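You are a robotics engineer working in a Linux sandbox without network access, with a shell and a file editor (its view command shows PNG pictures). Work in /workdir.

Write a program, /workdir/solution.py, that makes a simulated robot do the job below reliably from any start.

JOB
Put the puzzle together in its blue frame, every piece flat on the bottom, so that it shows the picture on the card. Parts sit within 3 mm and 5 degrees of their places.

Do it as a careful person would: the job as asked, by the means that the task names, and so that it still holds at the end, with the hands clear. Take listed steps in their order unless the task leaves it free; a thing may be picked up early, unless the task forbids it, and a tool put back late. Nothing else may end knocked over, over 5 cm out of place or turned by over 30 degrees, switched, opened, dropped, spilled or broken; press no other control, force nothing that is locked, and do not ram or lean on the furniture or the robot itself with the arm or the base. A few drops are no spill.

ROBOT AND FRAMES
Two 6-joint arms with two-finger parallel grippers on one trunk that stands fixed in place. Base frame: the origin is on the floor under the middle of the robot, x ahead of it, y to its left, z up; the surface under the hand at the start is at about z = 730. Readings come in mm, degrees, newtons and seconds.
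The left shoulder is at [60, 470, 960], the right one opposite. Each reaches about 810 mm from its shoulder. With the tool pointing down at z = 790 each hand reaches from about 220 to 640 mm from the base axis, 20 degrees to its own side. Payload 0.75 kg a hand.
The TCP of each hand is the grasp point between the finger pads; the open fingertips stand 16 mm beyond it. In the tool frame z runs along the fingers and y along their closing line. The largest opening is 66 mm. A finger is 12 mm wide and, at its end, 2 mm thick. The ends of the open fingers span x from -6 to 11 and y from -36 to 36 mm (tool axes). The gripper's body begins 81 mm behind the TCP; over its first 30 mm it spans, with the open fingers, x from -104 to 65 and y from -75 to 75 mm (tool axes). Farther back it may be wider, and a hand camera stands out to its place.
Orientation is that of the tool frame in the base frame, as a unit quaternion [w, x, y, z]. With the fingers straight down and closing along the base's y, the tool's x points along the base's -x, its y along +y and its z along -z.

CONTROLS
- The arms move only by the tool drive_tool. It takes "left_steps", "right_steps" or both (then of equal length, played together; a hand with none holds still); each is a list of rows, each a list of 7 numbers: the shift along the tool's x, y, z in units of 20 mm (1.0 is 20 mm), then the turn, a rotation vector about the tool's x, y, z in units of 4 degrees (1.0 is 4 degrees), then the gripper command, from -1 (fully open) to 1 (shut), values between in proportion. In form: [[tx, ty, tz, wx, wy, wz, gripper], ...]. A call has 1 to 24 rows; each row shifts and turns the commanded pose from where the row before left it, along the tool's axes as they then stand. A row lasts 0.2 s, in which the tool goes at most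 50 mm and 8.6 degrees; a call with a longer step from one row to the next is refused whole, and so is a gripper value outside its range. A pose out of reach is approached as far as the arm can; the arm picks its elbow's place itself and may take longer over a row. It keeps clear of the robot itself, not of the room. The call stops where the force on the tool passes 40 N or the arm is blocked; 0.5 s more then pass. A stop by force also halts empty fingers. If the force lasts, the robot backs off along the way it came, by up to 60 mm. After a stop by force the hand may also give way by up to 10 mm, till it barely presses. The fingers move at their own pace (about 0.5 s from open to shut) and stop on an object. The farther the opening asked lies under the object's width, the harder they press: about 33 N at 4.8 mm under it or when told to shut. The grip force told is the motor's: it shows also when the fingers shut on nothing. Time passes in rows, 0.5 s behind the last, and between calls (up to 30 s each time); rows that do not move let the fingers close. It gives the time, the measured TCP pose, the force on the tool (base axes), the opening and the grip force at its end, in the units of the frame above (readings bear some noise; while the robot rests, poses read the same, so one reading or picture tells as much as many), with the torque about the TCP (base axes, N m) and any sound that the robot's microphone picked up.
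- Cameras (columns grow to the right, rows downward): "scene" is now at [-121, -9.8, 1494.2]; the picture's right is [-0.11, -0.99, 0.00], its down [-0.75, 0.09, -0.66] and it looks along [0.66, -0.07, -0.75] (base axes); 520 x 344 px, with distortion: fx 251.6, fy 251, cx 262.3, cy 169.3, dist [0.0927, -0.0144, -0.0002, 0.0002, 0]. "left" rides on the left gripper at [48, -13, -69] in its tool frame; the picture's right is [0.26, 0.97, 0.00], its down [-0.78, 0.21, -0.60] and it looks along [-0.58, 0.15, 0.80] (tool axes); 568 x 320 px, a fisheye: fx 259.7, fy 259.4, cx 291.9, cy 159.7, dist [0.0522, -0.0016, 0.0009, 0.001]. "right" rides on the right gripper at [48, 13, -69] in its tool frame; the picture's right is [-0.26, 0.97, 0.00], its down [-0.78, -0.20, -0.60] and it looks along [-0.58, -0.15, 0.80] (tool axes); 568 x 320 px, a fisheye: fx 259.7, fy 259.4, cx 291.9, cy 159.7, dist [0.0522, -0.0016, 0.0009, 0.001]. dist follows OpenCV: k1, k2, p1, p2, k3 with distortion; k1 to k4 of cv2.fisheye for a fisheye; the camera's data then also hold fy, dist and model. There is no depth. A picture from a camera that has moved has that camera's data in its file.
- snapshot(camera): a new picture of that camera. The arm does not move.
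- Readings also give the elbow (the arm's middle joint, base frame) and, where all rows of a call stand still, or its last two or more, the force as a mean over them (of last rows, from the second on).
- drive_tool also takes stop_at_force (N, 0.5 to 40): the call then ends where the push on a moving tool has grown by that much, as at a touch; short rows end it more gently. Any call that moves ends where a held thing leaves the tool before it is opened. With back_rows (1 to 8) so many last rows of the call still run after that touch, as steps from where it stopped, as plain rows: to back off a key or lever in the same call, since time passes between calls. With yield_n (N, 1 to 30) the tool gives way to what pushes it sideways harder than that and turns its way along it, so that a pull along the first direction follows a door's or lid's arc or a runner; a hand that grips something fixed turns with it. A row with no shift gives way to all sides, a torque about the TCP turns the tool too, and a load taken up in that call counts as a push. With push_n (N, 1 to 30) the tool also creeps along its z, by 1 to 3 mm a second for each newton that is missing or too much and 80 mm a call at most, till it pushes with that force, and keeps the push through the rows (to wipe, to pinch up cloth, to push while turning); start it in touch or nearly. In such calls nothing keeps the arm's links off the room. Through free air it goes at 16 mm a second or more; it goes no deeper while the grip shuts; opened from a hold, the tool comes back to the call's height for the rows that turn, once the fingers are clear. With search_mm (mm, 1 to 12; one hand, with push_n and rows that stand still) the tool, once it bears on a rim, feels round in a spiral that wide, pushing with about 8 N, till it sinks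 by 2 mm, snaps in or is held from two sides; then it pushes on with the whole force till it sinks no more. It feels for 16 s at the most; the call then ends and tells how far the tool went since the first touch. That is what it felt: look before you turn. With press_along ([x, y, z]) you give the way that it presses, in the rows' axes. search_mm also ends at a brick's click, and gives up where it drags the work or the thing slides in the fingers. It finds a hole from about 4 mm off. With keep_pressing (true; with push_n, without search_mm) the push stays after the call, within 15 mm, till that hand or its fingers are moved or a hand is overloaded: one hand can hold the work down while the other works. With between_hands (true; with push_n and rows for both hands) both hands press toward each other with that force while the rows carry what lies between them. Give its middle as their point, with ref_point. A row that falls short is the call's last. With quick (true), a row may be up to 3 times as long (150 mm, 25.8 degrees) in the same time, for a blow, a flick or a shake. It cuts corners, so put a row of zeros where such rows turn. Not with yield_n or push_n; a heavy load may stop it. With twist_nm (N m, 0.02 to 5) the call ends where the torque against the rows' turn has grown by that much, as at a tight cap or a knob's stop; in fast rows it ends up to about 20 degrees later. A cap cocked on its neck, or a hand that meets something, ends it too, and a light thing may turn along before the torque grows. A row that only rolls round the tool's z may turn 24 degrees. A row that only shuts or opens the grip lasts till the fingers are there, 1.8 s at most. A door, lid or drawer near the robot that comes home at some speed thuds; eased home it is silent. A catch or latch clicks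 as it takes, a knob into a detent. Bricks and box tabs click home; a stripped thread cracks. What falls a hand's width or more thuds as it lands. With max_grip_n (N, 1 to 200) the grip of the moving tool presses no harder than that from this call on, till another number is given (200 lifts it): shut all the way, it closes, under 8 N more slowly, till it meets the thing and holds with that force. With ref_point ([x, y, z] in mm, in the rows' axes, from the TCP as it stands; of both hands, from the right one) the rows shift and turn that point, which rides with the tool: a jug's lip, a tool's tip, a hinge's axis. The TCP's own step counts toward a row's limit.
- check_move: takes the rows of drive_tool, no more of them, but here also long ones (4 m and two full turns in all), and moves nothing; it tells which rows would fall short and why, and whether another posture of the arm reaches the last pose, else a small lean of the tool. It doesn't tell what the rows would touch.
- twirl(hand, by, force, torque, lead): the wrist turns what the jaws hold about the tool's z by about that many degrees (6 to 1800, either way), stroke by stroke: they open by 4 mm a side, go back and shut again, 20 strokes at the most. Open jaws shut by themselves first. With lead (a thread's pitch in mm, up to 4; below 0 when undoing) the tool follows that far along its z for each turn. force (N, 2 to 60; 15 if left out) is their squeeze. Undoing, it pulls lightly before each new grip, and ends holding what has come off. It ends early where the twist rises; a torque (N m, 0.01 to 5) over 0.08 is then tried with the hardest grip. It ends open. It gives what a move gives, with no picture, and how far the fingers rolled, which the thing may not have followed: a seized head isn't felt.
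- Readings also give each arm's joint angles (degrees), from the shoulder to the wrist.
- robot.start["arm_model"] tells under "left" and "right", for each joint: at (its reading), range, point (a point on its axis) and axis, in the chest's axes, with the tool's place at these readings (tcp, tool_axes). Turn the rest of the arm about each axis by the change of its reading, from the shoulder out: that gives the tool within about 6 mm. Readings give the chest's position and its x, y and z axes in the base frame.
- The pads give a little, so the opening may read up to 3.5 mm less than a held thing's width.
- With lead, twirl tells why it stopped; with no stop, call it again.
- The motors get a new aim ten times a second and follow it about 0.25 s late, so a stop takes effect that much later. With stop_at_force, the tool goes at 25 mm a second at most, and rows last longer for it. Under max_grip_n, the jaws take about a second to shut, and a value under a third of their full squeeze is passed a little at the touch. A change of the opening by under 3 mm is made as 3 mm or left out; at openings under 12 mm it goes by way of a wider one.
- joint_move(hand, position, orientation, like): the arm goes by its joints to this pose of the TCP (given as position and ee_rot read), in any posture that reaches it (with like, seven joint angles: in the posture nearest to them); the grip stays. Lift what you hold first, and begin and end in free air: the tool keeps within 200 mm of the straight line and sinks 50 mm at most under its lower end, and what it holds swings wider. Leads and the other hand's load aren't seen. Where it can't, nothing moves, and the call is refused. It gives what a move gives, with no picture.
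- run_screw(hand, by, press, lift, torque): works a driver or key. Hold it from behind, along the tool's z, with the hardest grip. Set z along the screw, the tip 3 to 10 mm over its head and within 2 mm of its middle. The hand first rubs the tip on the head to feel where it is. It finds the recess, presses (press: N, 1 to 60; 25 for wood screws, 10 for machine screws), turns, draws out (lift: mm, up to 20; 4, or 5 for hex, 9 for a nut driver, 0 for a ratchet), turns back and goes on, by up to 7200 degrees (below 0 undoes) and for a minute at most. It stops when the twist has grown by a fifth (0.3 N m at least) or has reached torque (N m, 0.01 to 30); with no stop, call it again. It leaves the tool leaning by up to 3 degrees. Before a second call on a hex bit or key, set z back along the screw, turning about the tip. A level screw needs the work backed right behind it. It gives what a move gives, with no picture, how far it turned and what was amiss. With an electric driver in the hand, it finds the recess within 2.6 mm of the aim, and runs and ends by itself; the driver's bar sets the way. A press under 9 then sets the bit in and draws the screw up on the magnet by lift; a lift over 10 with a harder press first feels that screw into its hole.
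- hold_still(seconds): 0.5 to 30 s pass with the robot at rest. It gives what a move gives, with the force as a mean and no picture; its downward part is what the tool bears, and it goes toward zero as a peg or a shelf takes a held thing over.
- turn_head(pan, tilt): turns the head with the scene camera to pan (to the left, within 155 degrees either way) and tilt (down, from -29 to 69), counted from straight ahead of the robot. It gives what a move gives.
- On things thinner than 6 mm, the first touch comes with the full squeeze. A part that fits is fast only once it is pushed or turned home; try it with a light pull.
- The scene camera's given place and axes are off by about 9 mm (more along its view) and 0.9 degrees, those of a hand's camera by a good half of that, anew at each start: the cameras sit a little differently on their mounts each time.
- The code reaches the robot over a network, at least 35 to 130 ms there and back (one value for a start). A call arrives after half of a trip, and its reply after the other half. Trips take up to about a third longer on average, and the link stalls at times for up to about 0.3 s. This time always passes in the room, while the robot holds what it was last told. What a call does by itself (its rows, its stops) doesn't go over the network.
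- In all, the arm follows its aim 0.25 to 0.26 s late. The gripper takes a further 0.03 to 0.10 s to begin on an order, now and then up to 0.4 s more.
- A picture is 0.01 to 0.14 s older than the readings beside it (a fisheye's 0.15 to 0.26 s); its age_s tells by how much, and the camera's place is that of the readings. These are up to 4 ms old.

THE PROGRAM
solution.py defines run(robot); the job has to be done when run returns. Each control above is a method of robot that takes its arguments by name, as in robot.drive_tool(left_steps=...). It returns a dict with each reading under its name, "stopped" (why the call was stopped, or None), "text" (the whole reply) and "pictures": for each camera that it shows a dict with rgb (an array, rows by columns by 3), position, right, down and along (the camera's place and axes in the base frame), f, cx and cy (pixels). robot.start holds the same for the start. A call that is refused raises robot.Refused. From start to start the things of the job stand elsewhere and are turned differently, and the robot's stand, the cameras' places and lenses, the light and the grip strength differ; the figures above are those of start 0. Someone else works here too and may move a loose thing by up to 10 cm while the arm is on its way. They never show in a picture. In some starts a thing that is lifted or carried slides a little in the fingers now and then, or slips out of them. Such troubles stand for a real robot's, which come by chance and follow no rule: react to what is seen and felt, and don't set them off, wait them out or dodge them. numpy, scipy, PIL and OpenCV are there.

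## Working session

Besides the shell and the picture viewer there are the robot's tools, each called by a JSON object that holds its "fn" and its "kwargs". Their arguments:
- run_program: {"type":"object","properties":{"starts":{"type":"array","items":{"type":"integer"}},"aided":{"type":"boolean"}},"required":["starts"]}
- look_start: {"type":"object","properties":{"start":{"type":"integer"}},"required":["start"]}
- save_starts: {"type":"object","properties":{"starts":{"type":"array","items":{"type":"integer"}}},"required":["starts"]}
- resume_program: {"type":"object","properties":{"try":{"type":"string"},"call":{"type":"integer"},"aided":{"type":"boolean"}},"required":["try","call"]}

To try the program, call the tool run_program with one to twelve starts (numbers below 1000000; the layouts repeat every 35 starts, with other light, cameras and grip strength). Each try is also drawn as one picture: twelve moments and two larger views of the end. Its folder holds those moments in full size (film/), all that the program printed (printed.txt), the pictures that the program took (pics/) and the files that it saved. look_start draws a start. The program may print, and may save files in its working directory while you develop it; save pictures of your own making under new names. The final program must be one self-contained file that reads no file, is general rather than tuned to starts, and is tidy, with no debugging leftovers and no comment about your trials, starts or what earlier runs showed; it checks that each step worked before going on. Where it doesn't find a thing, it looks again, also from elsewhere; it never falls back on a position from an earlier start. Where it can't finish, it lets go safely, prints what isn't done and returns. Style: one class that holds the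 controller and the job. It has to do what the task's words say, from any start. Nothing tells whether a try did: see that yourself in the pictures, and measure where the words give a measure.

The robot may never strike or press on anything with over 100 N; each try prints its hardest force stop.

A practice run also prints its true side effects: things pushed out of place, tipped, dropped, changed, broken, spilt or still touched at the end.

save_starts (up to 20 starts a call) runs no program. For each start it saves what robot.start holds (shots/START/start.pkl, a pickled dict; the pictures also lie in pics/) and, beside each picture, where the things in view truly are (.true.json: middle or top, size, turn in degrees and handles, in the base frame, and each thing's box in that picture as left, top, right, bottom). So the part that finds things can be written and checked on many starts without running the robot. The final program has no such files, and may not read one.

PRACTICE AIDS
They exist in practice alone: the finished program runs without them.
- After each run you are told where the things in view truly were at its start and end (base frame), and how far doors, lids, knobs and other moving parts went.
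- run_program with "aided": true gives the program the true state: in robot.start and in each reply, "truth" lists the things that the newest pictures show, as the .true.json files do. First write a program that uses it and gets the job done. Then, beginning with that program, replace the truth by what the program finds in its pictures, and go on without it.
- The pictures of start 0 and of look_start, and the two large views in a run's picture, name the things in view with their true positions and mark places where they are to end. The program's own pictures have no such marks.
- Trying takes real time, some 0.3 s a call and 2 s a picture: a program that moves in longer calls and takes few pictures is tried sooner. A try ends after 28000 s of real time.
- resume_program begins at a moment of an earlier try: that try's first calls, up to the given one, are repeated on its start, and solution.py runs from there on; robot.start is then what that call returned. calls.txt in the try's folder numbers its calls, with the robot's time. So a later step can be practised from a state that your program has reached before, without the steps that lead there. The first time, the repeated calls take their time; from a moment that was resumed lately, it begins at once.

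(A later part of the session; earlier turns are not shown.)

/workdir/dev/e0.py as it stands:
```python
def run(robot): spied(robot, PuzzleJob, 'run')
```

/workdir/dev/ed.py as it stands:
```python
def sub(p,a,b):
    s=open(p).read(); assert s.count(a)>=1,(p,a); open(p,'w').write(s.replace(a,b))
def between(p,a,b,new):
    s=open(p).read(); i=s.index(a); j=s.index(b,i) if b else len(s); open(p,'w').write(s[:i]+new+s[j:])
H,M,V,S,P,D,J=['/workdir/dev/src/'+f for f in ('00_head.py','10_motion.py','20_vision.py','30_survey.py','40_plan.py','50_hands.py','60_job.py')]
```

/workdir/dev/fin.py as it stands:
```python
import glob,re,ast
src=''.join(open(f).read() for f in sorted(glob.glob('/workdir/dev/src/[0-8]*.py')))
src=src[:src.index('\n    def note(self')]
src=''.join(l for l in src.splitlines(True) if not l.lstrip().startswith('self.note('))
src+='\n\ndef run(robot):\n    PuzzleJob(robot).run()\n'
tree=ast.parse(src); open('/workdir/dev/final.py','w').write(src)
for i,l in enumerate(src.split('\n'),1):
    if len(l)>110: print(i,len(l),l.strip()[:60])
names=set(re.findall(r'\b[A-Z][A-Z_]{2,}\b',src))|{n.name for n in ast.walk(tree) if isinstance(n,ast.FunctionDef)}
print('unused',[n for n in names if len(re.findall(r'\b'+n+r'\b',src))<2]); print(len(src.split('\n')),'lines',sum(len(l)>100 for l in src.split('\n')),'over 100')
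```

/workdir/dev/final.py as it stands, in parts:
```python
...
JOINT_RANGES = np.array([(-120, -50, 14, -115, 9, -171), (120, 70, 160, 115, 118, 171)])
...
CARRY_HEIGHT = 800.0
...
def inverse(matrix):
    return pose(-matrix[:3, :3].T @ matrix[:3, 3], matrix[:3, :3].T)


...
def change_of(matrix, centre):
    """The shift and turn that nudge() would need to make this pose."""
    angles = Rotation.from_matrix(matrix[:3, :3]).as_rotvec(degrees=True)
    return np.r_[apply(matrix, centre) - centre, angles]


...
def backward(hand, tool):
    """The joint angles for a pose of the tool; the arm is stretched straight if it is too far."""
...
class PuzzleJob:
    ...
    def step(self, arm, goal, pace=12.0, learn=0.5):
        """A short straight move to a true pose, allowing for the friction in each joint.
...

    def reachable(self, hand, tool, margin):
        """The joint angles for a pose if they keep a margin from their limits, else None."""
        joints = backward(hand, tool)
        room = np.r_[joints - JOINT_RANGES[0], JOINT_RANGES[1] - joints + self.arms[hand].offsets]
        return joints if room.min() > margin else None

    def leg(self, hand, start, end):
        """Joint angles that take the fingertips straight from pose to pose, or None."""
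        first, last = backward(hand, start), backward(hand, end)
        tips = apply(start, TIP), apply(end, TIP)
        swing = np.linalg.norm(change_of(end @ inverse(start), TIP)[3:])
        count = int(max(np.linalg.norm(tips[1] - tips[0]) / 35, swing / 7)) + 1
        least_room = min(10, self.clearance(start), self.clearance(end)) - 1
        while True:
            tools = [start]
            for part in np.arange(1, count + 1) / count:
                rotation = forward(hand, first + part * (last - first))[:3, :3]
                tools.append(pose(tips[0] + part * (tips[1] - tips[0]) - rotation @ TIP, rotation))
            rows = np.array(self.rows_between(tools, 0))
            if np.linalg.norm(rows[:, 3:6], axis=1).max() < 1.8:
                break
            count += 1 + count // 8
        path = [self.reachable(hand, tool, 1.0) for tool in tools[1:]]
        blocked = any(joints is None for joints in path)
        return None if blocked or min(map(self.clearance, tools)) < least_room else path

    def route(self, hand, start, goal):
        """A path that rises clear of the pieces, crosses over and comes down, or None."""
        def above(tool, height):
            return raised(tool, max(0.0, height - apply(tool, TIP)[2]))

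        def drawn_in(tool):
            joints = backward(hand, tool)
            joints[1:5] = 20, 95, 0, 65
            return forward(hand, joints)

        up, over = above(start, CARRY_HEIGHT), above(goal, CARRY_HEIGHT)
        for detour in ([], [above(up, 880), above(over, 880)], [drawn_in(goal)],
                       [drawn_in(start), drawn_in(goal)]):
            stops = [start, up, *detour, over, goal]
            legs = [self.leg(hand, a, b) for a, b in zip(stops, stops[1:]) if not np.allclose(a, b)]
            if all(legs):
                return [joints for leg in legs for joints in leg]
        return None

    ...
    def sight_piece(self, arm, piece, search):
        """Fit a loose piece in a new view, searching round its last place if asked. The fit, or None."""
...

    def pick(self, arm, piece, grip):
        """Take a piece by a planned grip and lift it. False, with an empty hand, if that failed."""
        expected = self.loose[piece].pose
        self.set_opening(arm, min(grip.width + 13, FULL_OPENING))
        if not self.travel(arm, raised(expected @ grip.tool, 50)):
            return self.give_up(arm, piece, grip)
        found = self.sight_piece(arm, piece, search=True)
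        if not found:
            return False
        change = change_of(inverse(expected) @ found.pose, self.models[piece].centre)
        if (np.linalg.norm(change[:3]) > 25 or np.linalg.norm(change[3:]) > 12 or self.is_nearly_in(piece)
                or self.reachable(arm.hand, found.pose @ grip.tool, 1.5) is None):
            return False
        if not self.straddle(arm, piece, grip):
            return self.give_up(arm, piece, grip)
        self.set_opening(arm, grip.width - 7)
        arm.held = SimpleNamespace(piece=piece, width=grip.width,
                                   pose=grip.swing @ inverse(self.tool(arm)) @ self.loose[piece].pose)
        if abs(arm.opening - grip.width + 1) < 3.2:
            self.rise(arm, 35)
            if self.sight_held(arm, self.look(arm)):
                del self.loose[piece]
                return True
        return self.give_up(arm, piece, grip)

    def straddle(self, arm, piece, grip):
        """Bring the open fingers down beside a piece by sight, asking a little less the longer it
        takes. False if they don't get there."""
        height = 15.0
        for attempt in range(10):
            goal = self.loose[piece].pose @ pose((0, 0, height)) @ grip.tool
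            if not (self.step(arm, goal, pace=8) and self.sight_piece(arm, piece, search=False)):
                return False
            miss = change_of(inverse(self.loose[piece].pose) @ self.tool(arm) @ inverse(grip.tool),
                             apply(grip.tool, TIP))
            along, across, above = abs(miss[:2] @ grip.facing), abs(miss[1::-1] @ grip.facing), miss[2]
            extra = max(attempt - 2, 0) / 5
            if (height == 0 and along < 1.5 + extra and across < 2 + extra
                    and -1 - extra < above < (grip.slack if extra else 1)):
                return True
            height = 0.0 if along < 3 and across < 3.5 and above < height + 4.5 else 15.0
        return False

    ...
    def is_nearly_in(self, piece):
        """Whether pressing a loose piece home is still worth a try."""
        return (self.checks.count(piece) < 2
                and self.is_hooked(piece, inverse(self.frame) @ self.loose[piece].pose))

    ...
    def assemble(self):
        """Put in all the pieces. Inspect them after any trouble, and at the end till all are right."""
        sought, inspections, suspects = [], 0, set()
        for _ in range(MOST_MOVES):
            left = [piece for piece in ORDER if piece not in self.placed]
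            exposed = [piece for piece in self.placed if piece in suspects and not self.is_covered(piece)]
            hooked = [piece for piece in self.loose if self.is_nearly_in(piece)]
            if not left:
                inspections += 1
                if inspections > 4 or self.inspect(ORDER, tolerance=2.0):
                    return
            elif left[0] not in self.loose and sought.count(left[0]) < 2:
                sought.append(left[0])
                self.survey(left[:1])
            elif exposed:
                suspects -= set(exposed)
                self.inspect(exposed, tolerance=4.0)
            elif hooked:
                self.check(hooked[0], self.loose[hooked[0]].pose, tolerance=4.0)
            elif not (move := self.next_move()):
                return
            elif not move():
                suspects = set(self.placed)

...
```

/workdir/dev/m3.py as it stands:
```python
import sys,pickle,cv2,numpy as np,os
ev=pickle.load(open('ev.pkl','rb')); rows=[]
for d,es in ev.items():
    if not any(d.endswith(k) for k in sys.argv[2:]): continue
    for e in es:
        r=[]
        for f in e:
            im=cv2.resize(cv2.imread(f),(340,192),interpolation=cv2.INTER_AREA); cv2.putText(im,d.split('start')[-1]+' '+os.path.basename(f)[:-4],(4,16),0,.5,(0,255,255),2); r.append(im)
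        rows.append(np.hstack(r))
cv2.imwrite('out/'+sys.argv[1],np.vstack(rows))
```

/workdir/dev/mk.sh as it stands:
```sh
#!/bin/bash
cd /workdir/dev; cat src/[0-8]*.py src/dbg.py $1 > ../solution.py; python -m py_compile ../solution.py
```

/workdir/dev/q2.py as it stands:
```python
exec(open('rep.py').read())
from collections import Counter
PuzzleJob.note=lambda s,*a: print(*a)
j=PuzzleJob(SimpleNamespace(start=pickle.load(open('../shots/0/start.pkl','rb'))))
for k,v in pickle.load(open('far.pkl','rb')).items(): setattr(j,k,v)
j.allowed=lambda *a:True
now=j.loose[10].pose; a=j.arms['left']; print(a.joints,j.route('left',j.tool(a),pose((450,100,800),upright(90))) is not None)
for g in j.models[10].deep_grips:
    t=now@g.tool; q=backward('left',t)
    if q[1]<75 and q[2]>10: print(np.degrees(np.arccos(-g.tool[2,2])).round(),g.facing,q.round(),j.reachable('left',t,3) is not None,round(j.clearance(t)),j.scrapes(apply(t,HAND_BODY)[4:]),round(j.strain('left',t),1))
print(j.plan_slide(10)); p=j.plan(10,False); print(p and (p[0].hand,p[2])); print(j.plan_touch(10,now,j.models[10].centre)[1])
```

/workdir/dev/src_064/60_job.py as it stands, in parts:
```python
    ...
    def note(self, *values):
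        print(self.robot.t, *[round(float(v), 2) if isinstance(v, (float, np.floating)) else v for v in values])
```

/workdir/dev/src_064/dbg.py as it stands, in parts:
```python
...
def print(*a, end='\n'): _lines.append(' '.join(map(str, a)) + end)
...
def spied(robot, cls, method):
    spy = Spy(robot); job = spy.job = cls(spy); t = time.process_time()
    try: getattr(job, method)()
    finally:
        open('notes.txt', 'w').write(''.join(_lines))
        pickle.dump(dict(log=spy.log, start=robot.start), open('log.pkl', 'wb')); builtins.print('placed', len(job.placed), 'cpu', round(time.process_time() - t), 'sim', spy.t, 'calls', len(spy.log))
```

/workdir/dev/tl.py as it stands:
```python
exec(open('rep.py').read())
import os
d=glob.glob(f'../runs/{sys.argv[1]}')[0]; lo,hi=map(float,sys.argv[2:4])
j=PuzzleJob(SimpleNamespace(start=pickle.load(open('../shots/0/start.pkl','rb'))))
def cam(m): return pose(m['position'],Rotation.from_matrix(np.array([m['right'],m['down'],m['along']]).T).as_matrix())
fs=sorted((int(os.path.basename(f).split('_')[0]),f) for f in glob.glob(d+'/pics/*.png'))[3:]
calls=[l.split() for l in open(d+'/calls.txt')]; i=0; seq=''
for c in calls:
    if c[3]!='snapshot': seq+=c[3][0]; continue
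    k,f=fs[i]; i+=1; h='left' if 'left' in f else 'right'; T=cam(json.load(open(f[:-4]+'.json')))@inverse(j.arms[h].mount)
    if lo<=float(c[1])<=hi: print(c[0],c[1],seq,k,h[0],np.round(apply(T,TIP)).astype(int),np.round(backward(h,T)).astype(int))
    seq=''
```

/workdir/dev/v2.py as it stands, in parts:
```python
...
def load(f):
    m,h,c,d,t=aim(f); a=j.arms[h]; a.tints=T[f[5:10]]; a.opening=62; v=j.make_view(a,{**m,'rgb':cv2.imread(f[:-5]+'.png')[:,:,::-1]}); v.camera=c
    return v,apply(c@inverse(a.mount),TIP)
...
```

```bash
cd /workdir/dev; python -c "
import pickle; m=pickle.load(open('../shots/0/start.pkl','rb'))['arm_model']['left']
print([j['range'] for j in (m['joints'] if 'joints' in m else m.values()) if isinstance(j,dict)])"
cat > /tmp/e.py <<'EOF'
from ed import *
between(M,'    def reachable(self','        first, last = backward(hand, start)','''    def joint_room(self, hand, joints):
        """How far each joint is from its lower limit, and then from its upper one."""
        return np.r_[joints - JOINT_RANGES[0], JOINT_RANGES[1] - joints + self.arms[hand].offsets]

    def reachable(self, hand, tool, margin):
        """The joint angles for a pose if they keep a margin from their limits, else None."""
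        joints = backward(hand, tool)
        return joints if (self.joint_room(hand, joints) > margin).all() else None

    def leg(self, hand, start, end, margins):
        """Joint angles that take the fingertips straight from pose to pose, or None."""
''')
sub(M,'self.reachable(hand, tool, 1.0) for tool in tools[1:]','self.reachable(hand, tool, margins) for tool in tools[1:]')
sub(M,'''"""A path that rises clear of the pieces, crosses over and comes down, or None."""''','''"""A path that rises clear of the pieces, crosses over and comes down, or None.

        A joint that is close to its limit at the start may stay so, lest the arm be stranded.
        """''')
sub(M,'''        up, over = above(start, CARRY_HEIGHT), above(goal, CARRY_HEIGHT)
''','''        up, over = above(start, CARRY_HEIGHT), above(goal, CARRY_HEIGHT)
        margins = np.minimum(1.0, self.joint_room(hand, backward(hand, start)) - 2.5)
''')
sub(M,'''            legs = [self.leg(hand, a, b) for a, b in zip(stops, stops[1:]) if not np.allclose(a, b)]''','''            legs = [self.leg(hand, a, b, margins) for a, b in zip(stops, stops[1:]) if not np.allclose(a, b)]''')
between(D,'        found = self.sight_piece(arm, piece, search=True)\n','        if not self.straddle(','''        if not self.lies_as_planned(arm, piece, grip, expected, search=True) or self.is_nearly_in(piece):
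            self.note("ELSEWHERE")
            return False
''')
sub(D,'''    def pick(self, arm, piece, grip):''','''    def lies_as_planned(self, arm, piece, grip, expected, search):
        """Look whether a loose piece is still near an expected pose, with the grip in reach."""
        found = self.sight_piece(arm, piece, search)
        if not found:
            return False
        change = change_of(inverse(expected) @ found.pose, self.models[piece].centre)
        return (np.linalg.norm(change[:3]) < 25 and np.linalg.norm(change[3:]) < 12
                and self.reachable(arm.hand, found.pose @ grip.tool, 1.0) is not None)

    def pick(self, arm, piece, grip):''')
sub(D,'''        takes. False if they don't get there."""
        height = 15.0
''','''        takes. False if they don't get there, or the piece is moved meanwhile."""
        height, expected = 15.0, self.loose[piece].pose
''')
sub(D,'''            if not (self.step(arm, goal, pace=8) and self.sight_piece(arm, piece, search=False)):''','''            if not (self.step(arm, goal, pace=8)
                    and self.lies_as_planned(arm, piece, grip, expected, search=False)):''')
sub(J,'''            elif left[0] not in self.loose and sought.count(left[0]) < 2:''','''            elif left[0] not in self.loose and sought.count(left[0]) < (2 if self.loose else 4):''')
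sub(J,'''        """Put in all the pieces. Inspect them after any trouble, and at the end till all are right."""''','''        """Put in all the pieces. Inspect them after any trouble, and at the end till all are right.

        A lost piece is sought when its turn comes, and again when no other is left.
        """''')
EOF
python < /tmp/e.py; grep -n "self.leg(" src/*.py; python q2.py | head -1; python fin.py; ./mk.sh e0.py; python m3.py m.png 168013 170032 172016 173008
```

```text
[]
src/10_motion.py:161:            legs = [self.leg(hand, a, b, margins) for a, b in zip(stops, stops[1:]) if not np.allclose(a, b)]
[-23.44  56.64  51.75   2.24  51.85 174.39] True
unused ['INTER_LINEAR', 'BORDER_CONSTANT', '__init__']
1924 lines 107 over 100
```

View /workdir/dev/out/m.png

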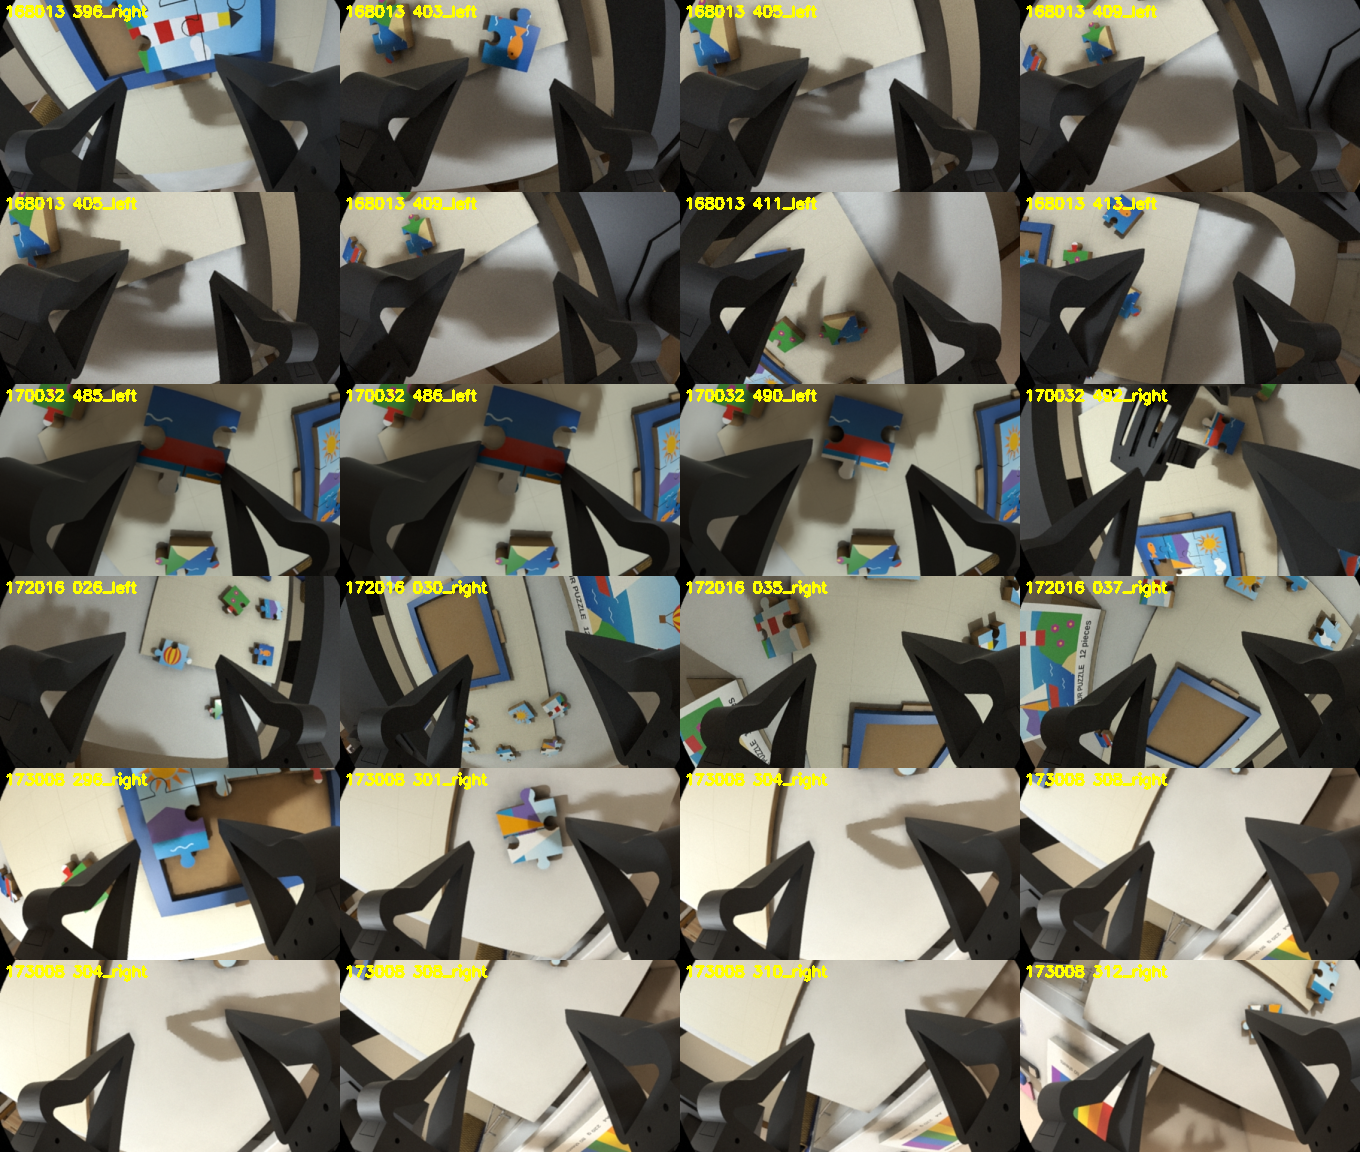

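```bash
cd /workdir/dev; python tl.py 064_start170032 0 2000 | awk '{for(i=1;i<=NF;i++) if($i=="l"||$i=="r"){k=$(i-1)}; if(k>=466&&k<=540) print}'; python -c "
import pickle; m=pickle.load(open('../shots/0/start.pkl','rb'))['arm_model']['left']
print(str(m)[:1200])"
```

```text
427 516.6 cdd 469 l [485  62 794] [-44  44  72   2  46 165]
429 518.6 d 471 l [479  79 767] [-43  44  80   1  38 170]
431 520.0 d 473 l [480  78 755] [-43  45  80   1  35 170]
433 521.3 d 476 l [478  80 762] [-43  44  81   1  36 169]
435 522.6 d 478 l [478  80 753] [-43  45  81   2  34 169]
437 523.9 d 480 l [476  82 759] [-43  44  81   1  36 169]
439 525.1 d 482 l [479  79 753] [-43  45  81   1  35 169]
442 528.3 dd 485 l [479  78 784] [-43  42  80   1  39 170]
443 528.5  486 l [479  78 784] [-43  42  80   1  39 170]
447 532.5 ddd 490 l [477  79 782] [-43  42  81   0  39 171]
449 537.4 d 492 r [453  34 912] [ 45  46  49  24  64 130]
458 549.8 dcdddcdd 502 l [504  64 798] [-43  42  77   2  35 169]
460 551.8 d 504 l [502  61 766] [-44  46  77   4  32 167]
462 553.3 d 506 l [504  63 750] [-43  48  77   4  30 168]
465 556.4 dd 509 l [504  64 782] [-43  44  77   4  34 167]
469 568.7 ddd 513 l [328   1 790] [ -54   35   94  -30   32 -123]
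474 573.7 dddd 518 l [326   4 780] [ -54   37   93  -30   33 -123]
475 574.4  519 l [326   4 781] [ -54   37   93  -30   33 -124]
481 584.7 dccdd 526 r [322  35 808] [ 61  45  67   6  59 150]
483 586.8 d 528 r [326  30 772] [ 59  47  70   8  54 148]
485 588.3 d 530 r [325  32 755] [ 60  49  69   8  52 147]
487 589.4 d 532 r [324  30 753] [ 60  50  69   8  53 147]
490 592.5 dd 535 r [322  28 784] [ 59  47  68   8  58 147]
493 602.2 dd 538 r [ 344 -154  796] [  51   24  108   -9   42 -120]
495 603.8 d 540 r [ 345 -150  782] [  52   26  107   -9   41 -120]
{'at': [51.12, 12.66, 0.0, 84.83, 0.12, 83.49, 50.86], 'range': [[-175.0, 175.0], [-104.0, 70.0], [0.0, 0.0], [2.0, 178.0], [-175.0, 175.0], [-105.0, 126.0], [-175.0, 175.0]], 'point': [[60.0, 470.0, -48.0], [60.0, 470.0, 0.0], [60.0, 470.0, 0.0], [137.7, 373.6, 279.7], [262.2, 219.2, 253.6], [324.4, 142.1, 240.5], [323.1, 143.3, 135.8]], 'axis': [[0.0, 0.0, -1.0], [0.7784, 0.6277, 0.0], [0.0, 0.0, 0.0], [0.7784, 0.6277, 0.0], [-0.6224, 0.7718, 0.1304], [0.7783, 0.6279, -0.0021], [0.0124, -0.0121, 0.9999]], 'slides': [False, False, False, False, False, False, False], 'tcp': [322.0, 144.5, 40.8], 'tool_axes': [[-0.9999, 0.0034, 0.0117], [0.0035, 0.9999, 0.012], [-0.0116, 0.0121, -0.9999]]}
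```

{"fn": "save_starts", "kwargs": {"starts": [170032]}}

```text
shots/170032: start.pkl, pics/000_scene.true.json, pics/000_right.true.json, pics/000_left.true.json
```

```bash
cd /workdir/dev; cat > e8.py <<'EOF'
def run(robot):
    if 'right' not in (robot.start.get('pictures') or {}) or 'left' not in robot.start['pictures']:
        robot.start['pictures']={h:robot.snapshot(camera=h)['pictures'][h] for h in ('left','right')}
    spied(robot,PuzzleJob,'run')
    builtins.print(''.join(l for l in _lines if any(k in l for k in ('STOP','GIVE','RECOV','ELSEW','VANI','PRESS','FAILED','WEDG','slide','done','complete'))))
EOF
./mk.sh e8.py
```

```text
(no output)
```

{"fn": "resume_program", "kwargs": {"try": "064_start165002", "call": 135}}

```text
start 165002: the program ran to its end; ended at 1124 s after 764 calls; force stops 0; side effects: none; picture: runs/067_start165002/film.png
truly, at the start (base frame, mm): puzzle piece middle [331.0, 212.0, 747.0], turned -24.0 degrees; puzzle piece middle [574.0, 5.0, 747.0], turned 18.0 degrees; puzzle piece middle [437.0, -269.0, 747.0], turned 7.0 degrees; puzzle piece middle [463.0, 113.0, 747.0], turned 20.0 degrees; puzzle piece middle [580.0, -510.0, 738.0], turned -170.0 degrees; puzzle piece middle [325.0, -392.0, 747.0], turned 1.0 degrees; puzzle piece middle [439.0, 325.0, 743.0], turned 102.0 degrees; puzzle piece middle [436.0, -419.0, 747.0], turned 124.0 degrees; puzzle piece middle [622.0, 268.0, 744.0], turned 1.0 degrees; puzzle piece middle [513.0, 221.0, 747.0], turned 47.0 degrees; puzzle piece middle [552.0, -277.0, 747.0], turned -45.0 degrees; puzzle piece middle [345.0, -300.0, 747.0], turned -163.0 degrees; puzzle frame middle [430.0, -75.0, 745.0], turned -90.0 degrees; cream project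 board middle [430.0, -75.0, 737.0], turned -90.0 degrees
truly, at the end (base frame, mm): puzzle piece middle [379.0, -4.0, 752.0], turned -90.0 degrees; puzzle piece middle [430.0, 2.0, 752.0], turned -90.0 degrees; puzzle piece middle [481.0, -4.0, 752.0], turned -90.0 degrees; puzzle piece middle [386.0, -48.0, 752.0], turned -90.0 degrees; puzzle piece middle [430.0, -48.0, 752.0], turned -90.0 degrees; puzzle piece middle [474.0, -48.0, 752.0], turned -90.0 degrees; puzzle piece middle [379.0, -98.0, 752.0], turned -90.0 degrees; puzzle piece middle [430.0, -99.0, 752.0], turned -90.0 degrees; puzzle piece middle [481.0, -99.0, 752.0], turned -90.0 degrees; puzzle piece middle [386.0, -148.0, 752.0], turned -91.0 degrees; puzzle piece middle [429.0, -142.0, 752.0], turned -91.0 degrees; puzzle piece middle [473.0, -149.0, 752.0], turned -91.0 degrees; box of coloured card middle [295.0, -880.0, 769.0], turned 180.0 degrees
placed 12 cpu 100 sim 1123.8 calls 762
448.9 INSERT FAILED
464.1 RECOVER 9 [478.77 -47.93 758.68]
469.5 RECOVER 8 [477.54   2.19 758.68]
554.4 PRESS 8
573.8 PRESS 8
591.0 PRESS 8
The puzzle is complete.
```

{"fn": "run_program", "kwargs": {"starts": [165002,170032]}}

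```text
start 165002: the program ran to its end; ended at 716 s after 573 calls; force stops 0; side effects: none; picture: runs/068_start165002/film.png
truly, at the start (base frame, mm): puzzle piece middle [331.0, 212.0, 747.0], turned -24.0 degrees; puzzle piece middle [574.0, 5.0, 747.0], turned 18.0 degrees; puzzle piece middle [437.0, -269.0, 747.0], turned 7.0 degrees; puzzle piece middle [463.0, 113.0, 747.0], turned 20.0 degrees; puzzle piece middle [580.0, -510.0, 738.0], turned -170.0 degrees; puzzle piece middle [325.0, -392.0, 747.0], turned 1.0 degrees; puzzle piece middle [439.0, 325.0, 743.0], turned 102.0 degrees; puzzle piece middle [436.0, -419.0, 747.0], turned 124.0 degrees; puzzle piece middle [622.0, 268.0, 744.0], turned 1.0 degrees; puzzle piece middle [513.0, 221.0, 747.0], turned 47.0 degrees; puzzle piece middle [552.0, -277.0, 747.0], turned -45.0 degrees; puzzle piece middle [345.0, -300.0, 747.0], turned -163.0 degrees; puzzle frame middle [430.0, -75.0, 745.0], turned -90.0 degrees; cream project board middle [430.0, -75.0, 737.0], turned -90.0 degrees
truly, at the end (base frame, mm): puzzle piece middle [381.0, -4.0, 752.0], turned -90.0 degrees; puzzle piece middle [431.0, 3.0, 752.0], turned -90.0 degrees; puzzle piece middle [482.0, -4.0, 752.0], turned -90.0 degrees; puzzle piece middle [387.0, -47.0, 752.0], turned -90.0 degrees; puzzle piece middle [431.0, -47.0, 752.0], turned -91.0 degrees; puzzle piece middle [475.0, -48.0, 752.0], turned -90.0 degrees; puzzle piece middle [380.0, -98.0, 752.0], turned -90.0 degrees; puzzle piece middle [431.0, -98.0, 752.0], turned -91.0 degrees; puzzle piece middle [482.0, -99.0, 752.0], turned -90.0 degrees; puzzle piece middle [387.0, -148.0, 752.0], turned -91.0 degrees; puzzle piece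 middle [431.0, -141.0, 752.0], turned -90.0 degrees; puzzle piece middle [475.0, -149.0, 752.0], turned -91.0 degrees; box of coloured card middle [295.0, -880.0, 769.0], turned 180.0 degrees
placed 12 cpu 85 sim 715.5 calls 573
495.6 PRESS 0
The puzzle is complete.

start 170032: the program ran to its end; ended at 730 s after 591 calls; force stops 0; side effects: none; picture: runs/068_start170032/film.png
truly, at the start (base frame, mm): puzzle piece middle [273.0, 158.0, 747.0], turned -80.0 degrees; puzzle piece middle [270.0, 46.0, 747.0], turned -176.0 degrees; puzzle piece middle [387.0, -369.0, 747.0], turned 7.0 degrees; puzzle piece middle [518.0, -4.0, 747.0], turned 56.0 degrees; puzzle piece middle [485.0, -453.0, 747.0], turned -96.0 degrees; puzzle piece middle [368.0, -481.0, 747.0], turned 56.0 degrees; puzzle piece middle [364.0, 103.0, 747.0], turned 61.0 degrees; puzzle piece middle [337.0, -579.0, 738.0], turned 89.0 degrees; puzzle piece middle [346.0, 282.0, 738.0], turned -119.0 degrees; puzzle piece middle [566.0, 148.0, 744.0], turned 46.0 degrees; puzzle piece middle [541.0, -312.0, 747.0], turned 173.0 degrees; puzzle piece middle [289.0, -338.0, 747.0], turned 0.0 degrees; puzzle frame middle [380.0, -175.0, 745.0], turned -90.0 degrees; cream project board middle [380.0, -175.0, 737.0], turned -90.0 degrees
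truly, at the end (base frame, mm): puzzle piece middle [330.0, -104.0, 752.0], turned -90.0 degrees; puzzle piece middle [381.0, -98.0, 752.0], turned -90.0 degrees; puzzle piece middle [432.0, -104.0, 752.0], turned -90.0 degrees; puzzle piece middle [337.0, -148.0, 752.0], turned -90.0 degrees; puzzle piece middle [381.0, -148.0, 752.0], turned -90.0 degrees; puzzle piece middle [425.0, -148.0, 752.0], turned -90.0 degrees; puzzle piece middle [331.0, -199.0, 752.0], turned -90.0 degrees; puzzle piece middle [381.0, -199.0, 752.0], turned -90.0 degrees; puzzle piece middle [432.0, -199.0, 752.0], turned -90.0 degrees; puzzle piece middle [337.0, -248.0, 752.0], turned -90.0 degrees; puzzle piece middle [381.0, -241.0, 752.0], turned -91.0 degrees; puzzle piece middle [425.0, -249.0, 752.0], turned -91.0 degrees
placed 12 cpu 73 sim 729.6 calls 591
The puzzle is complete.
```

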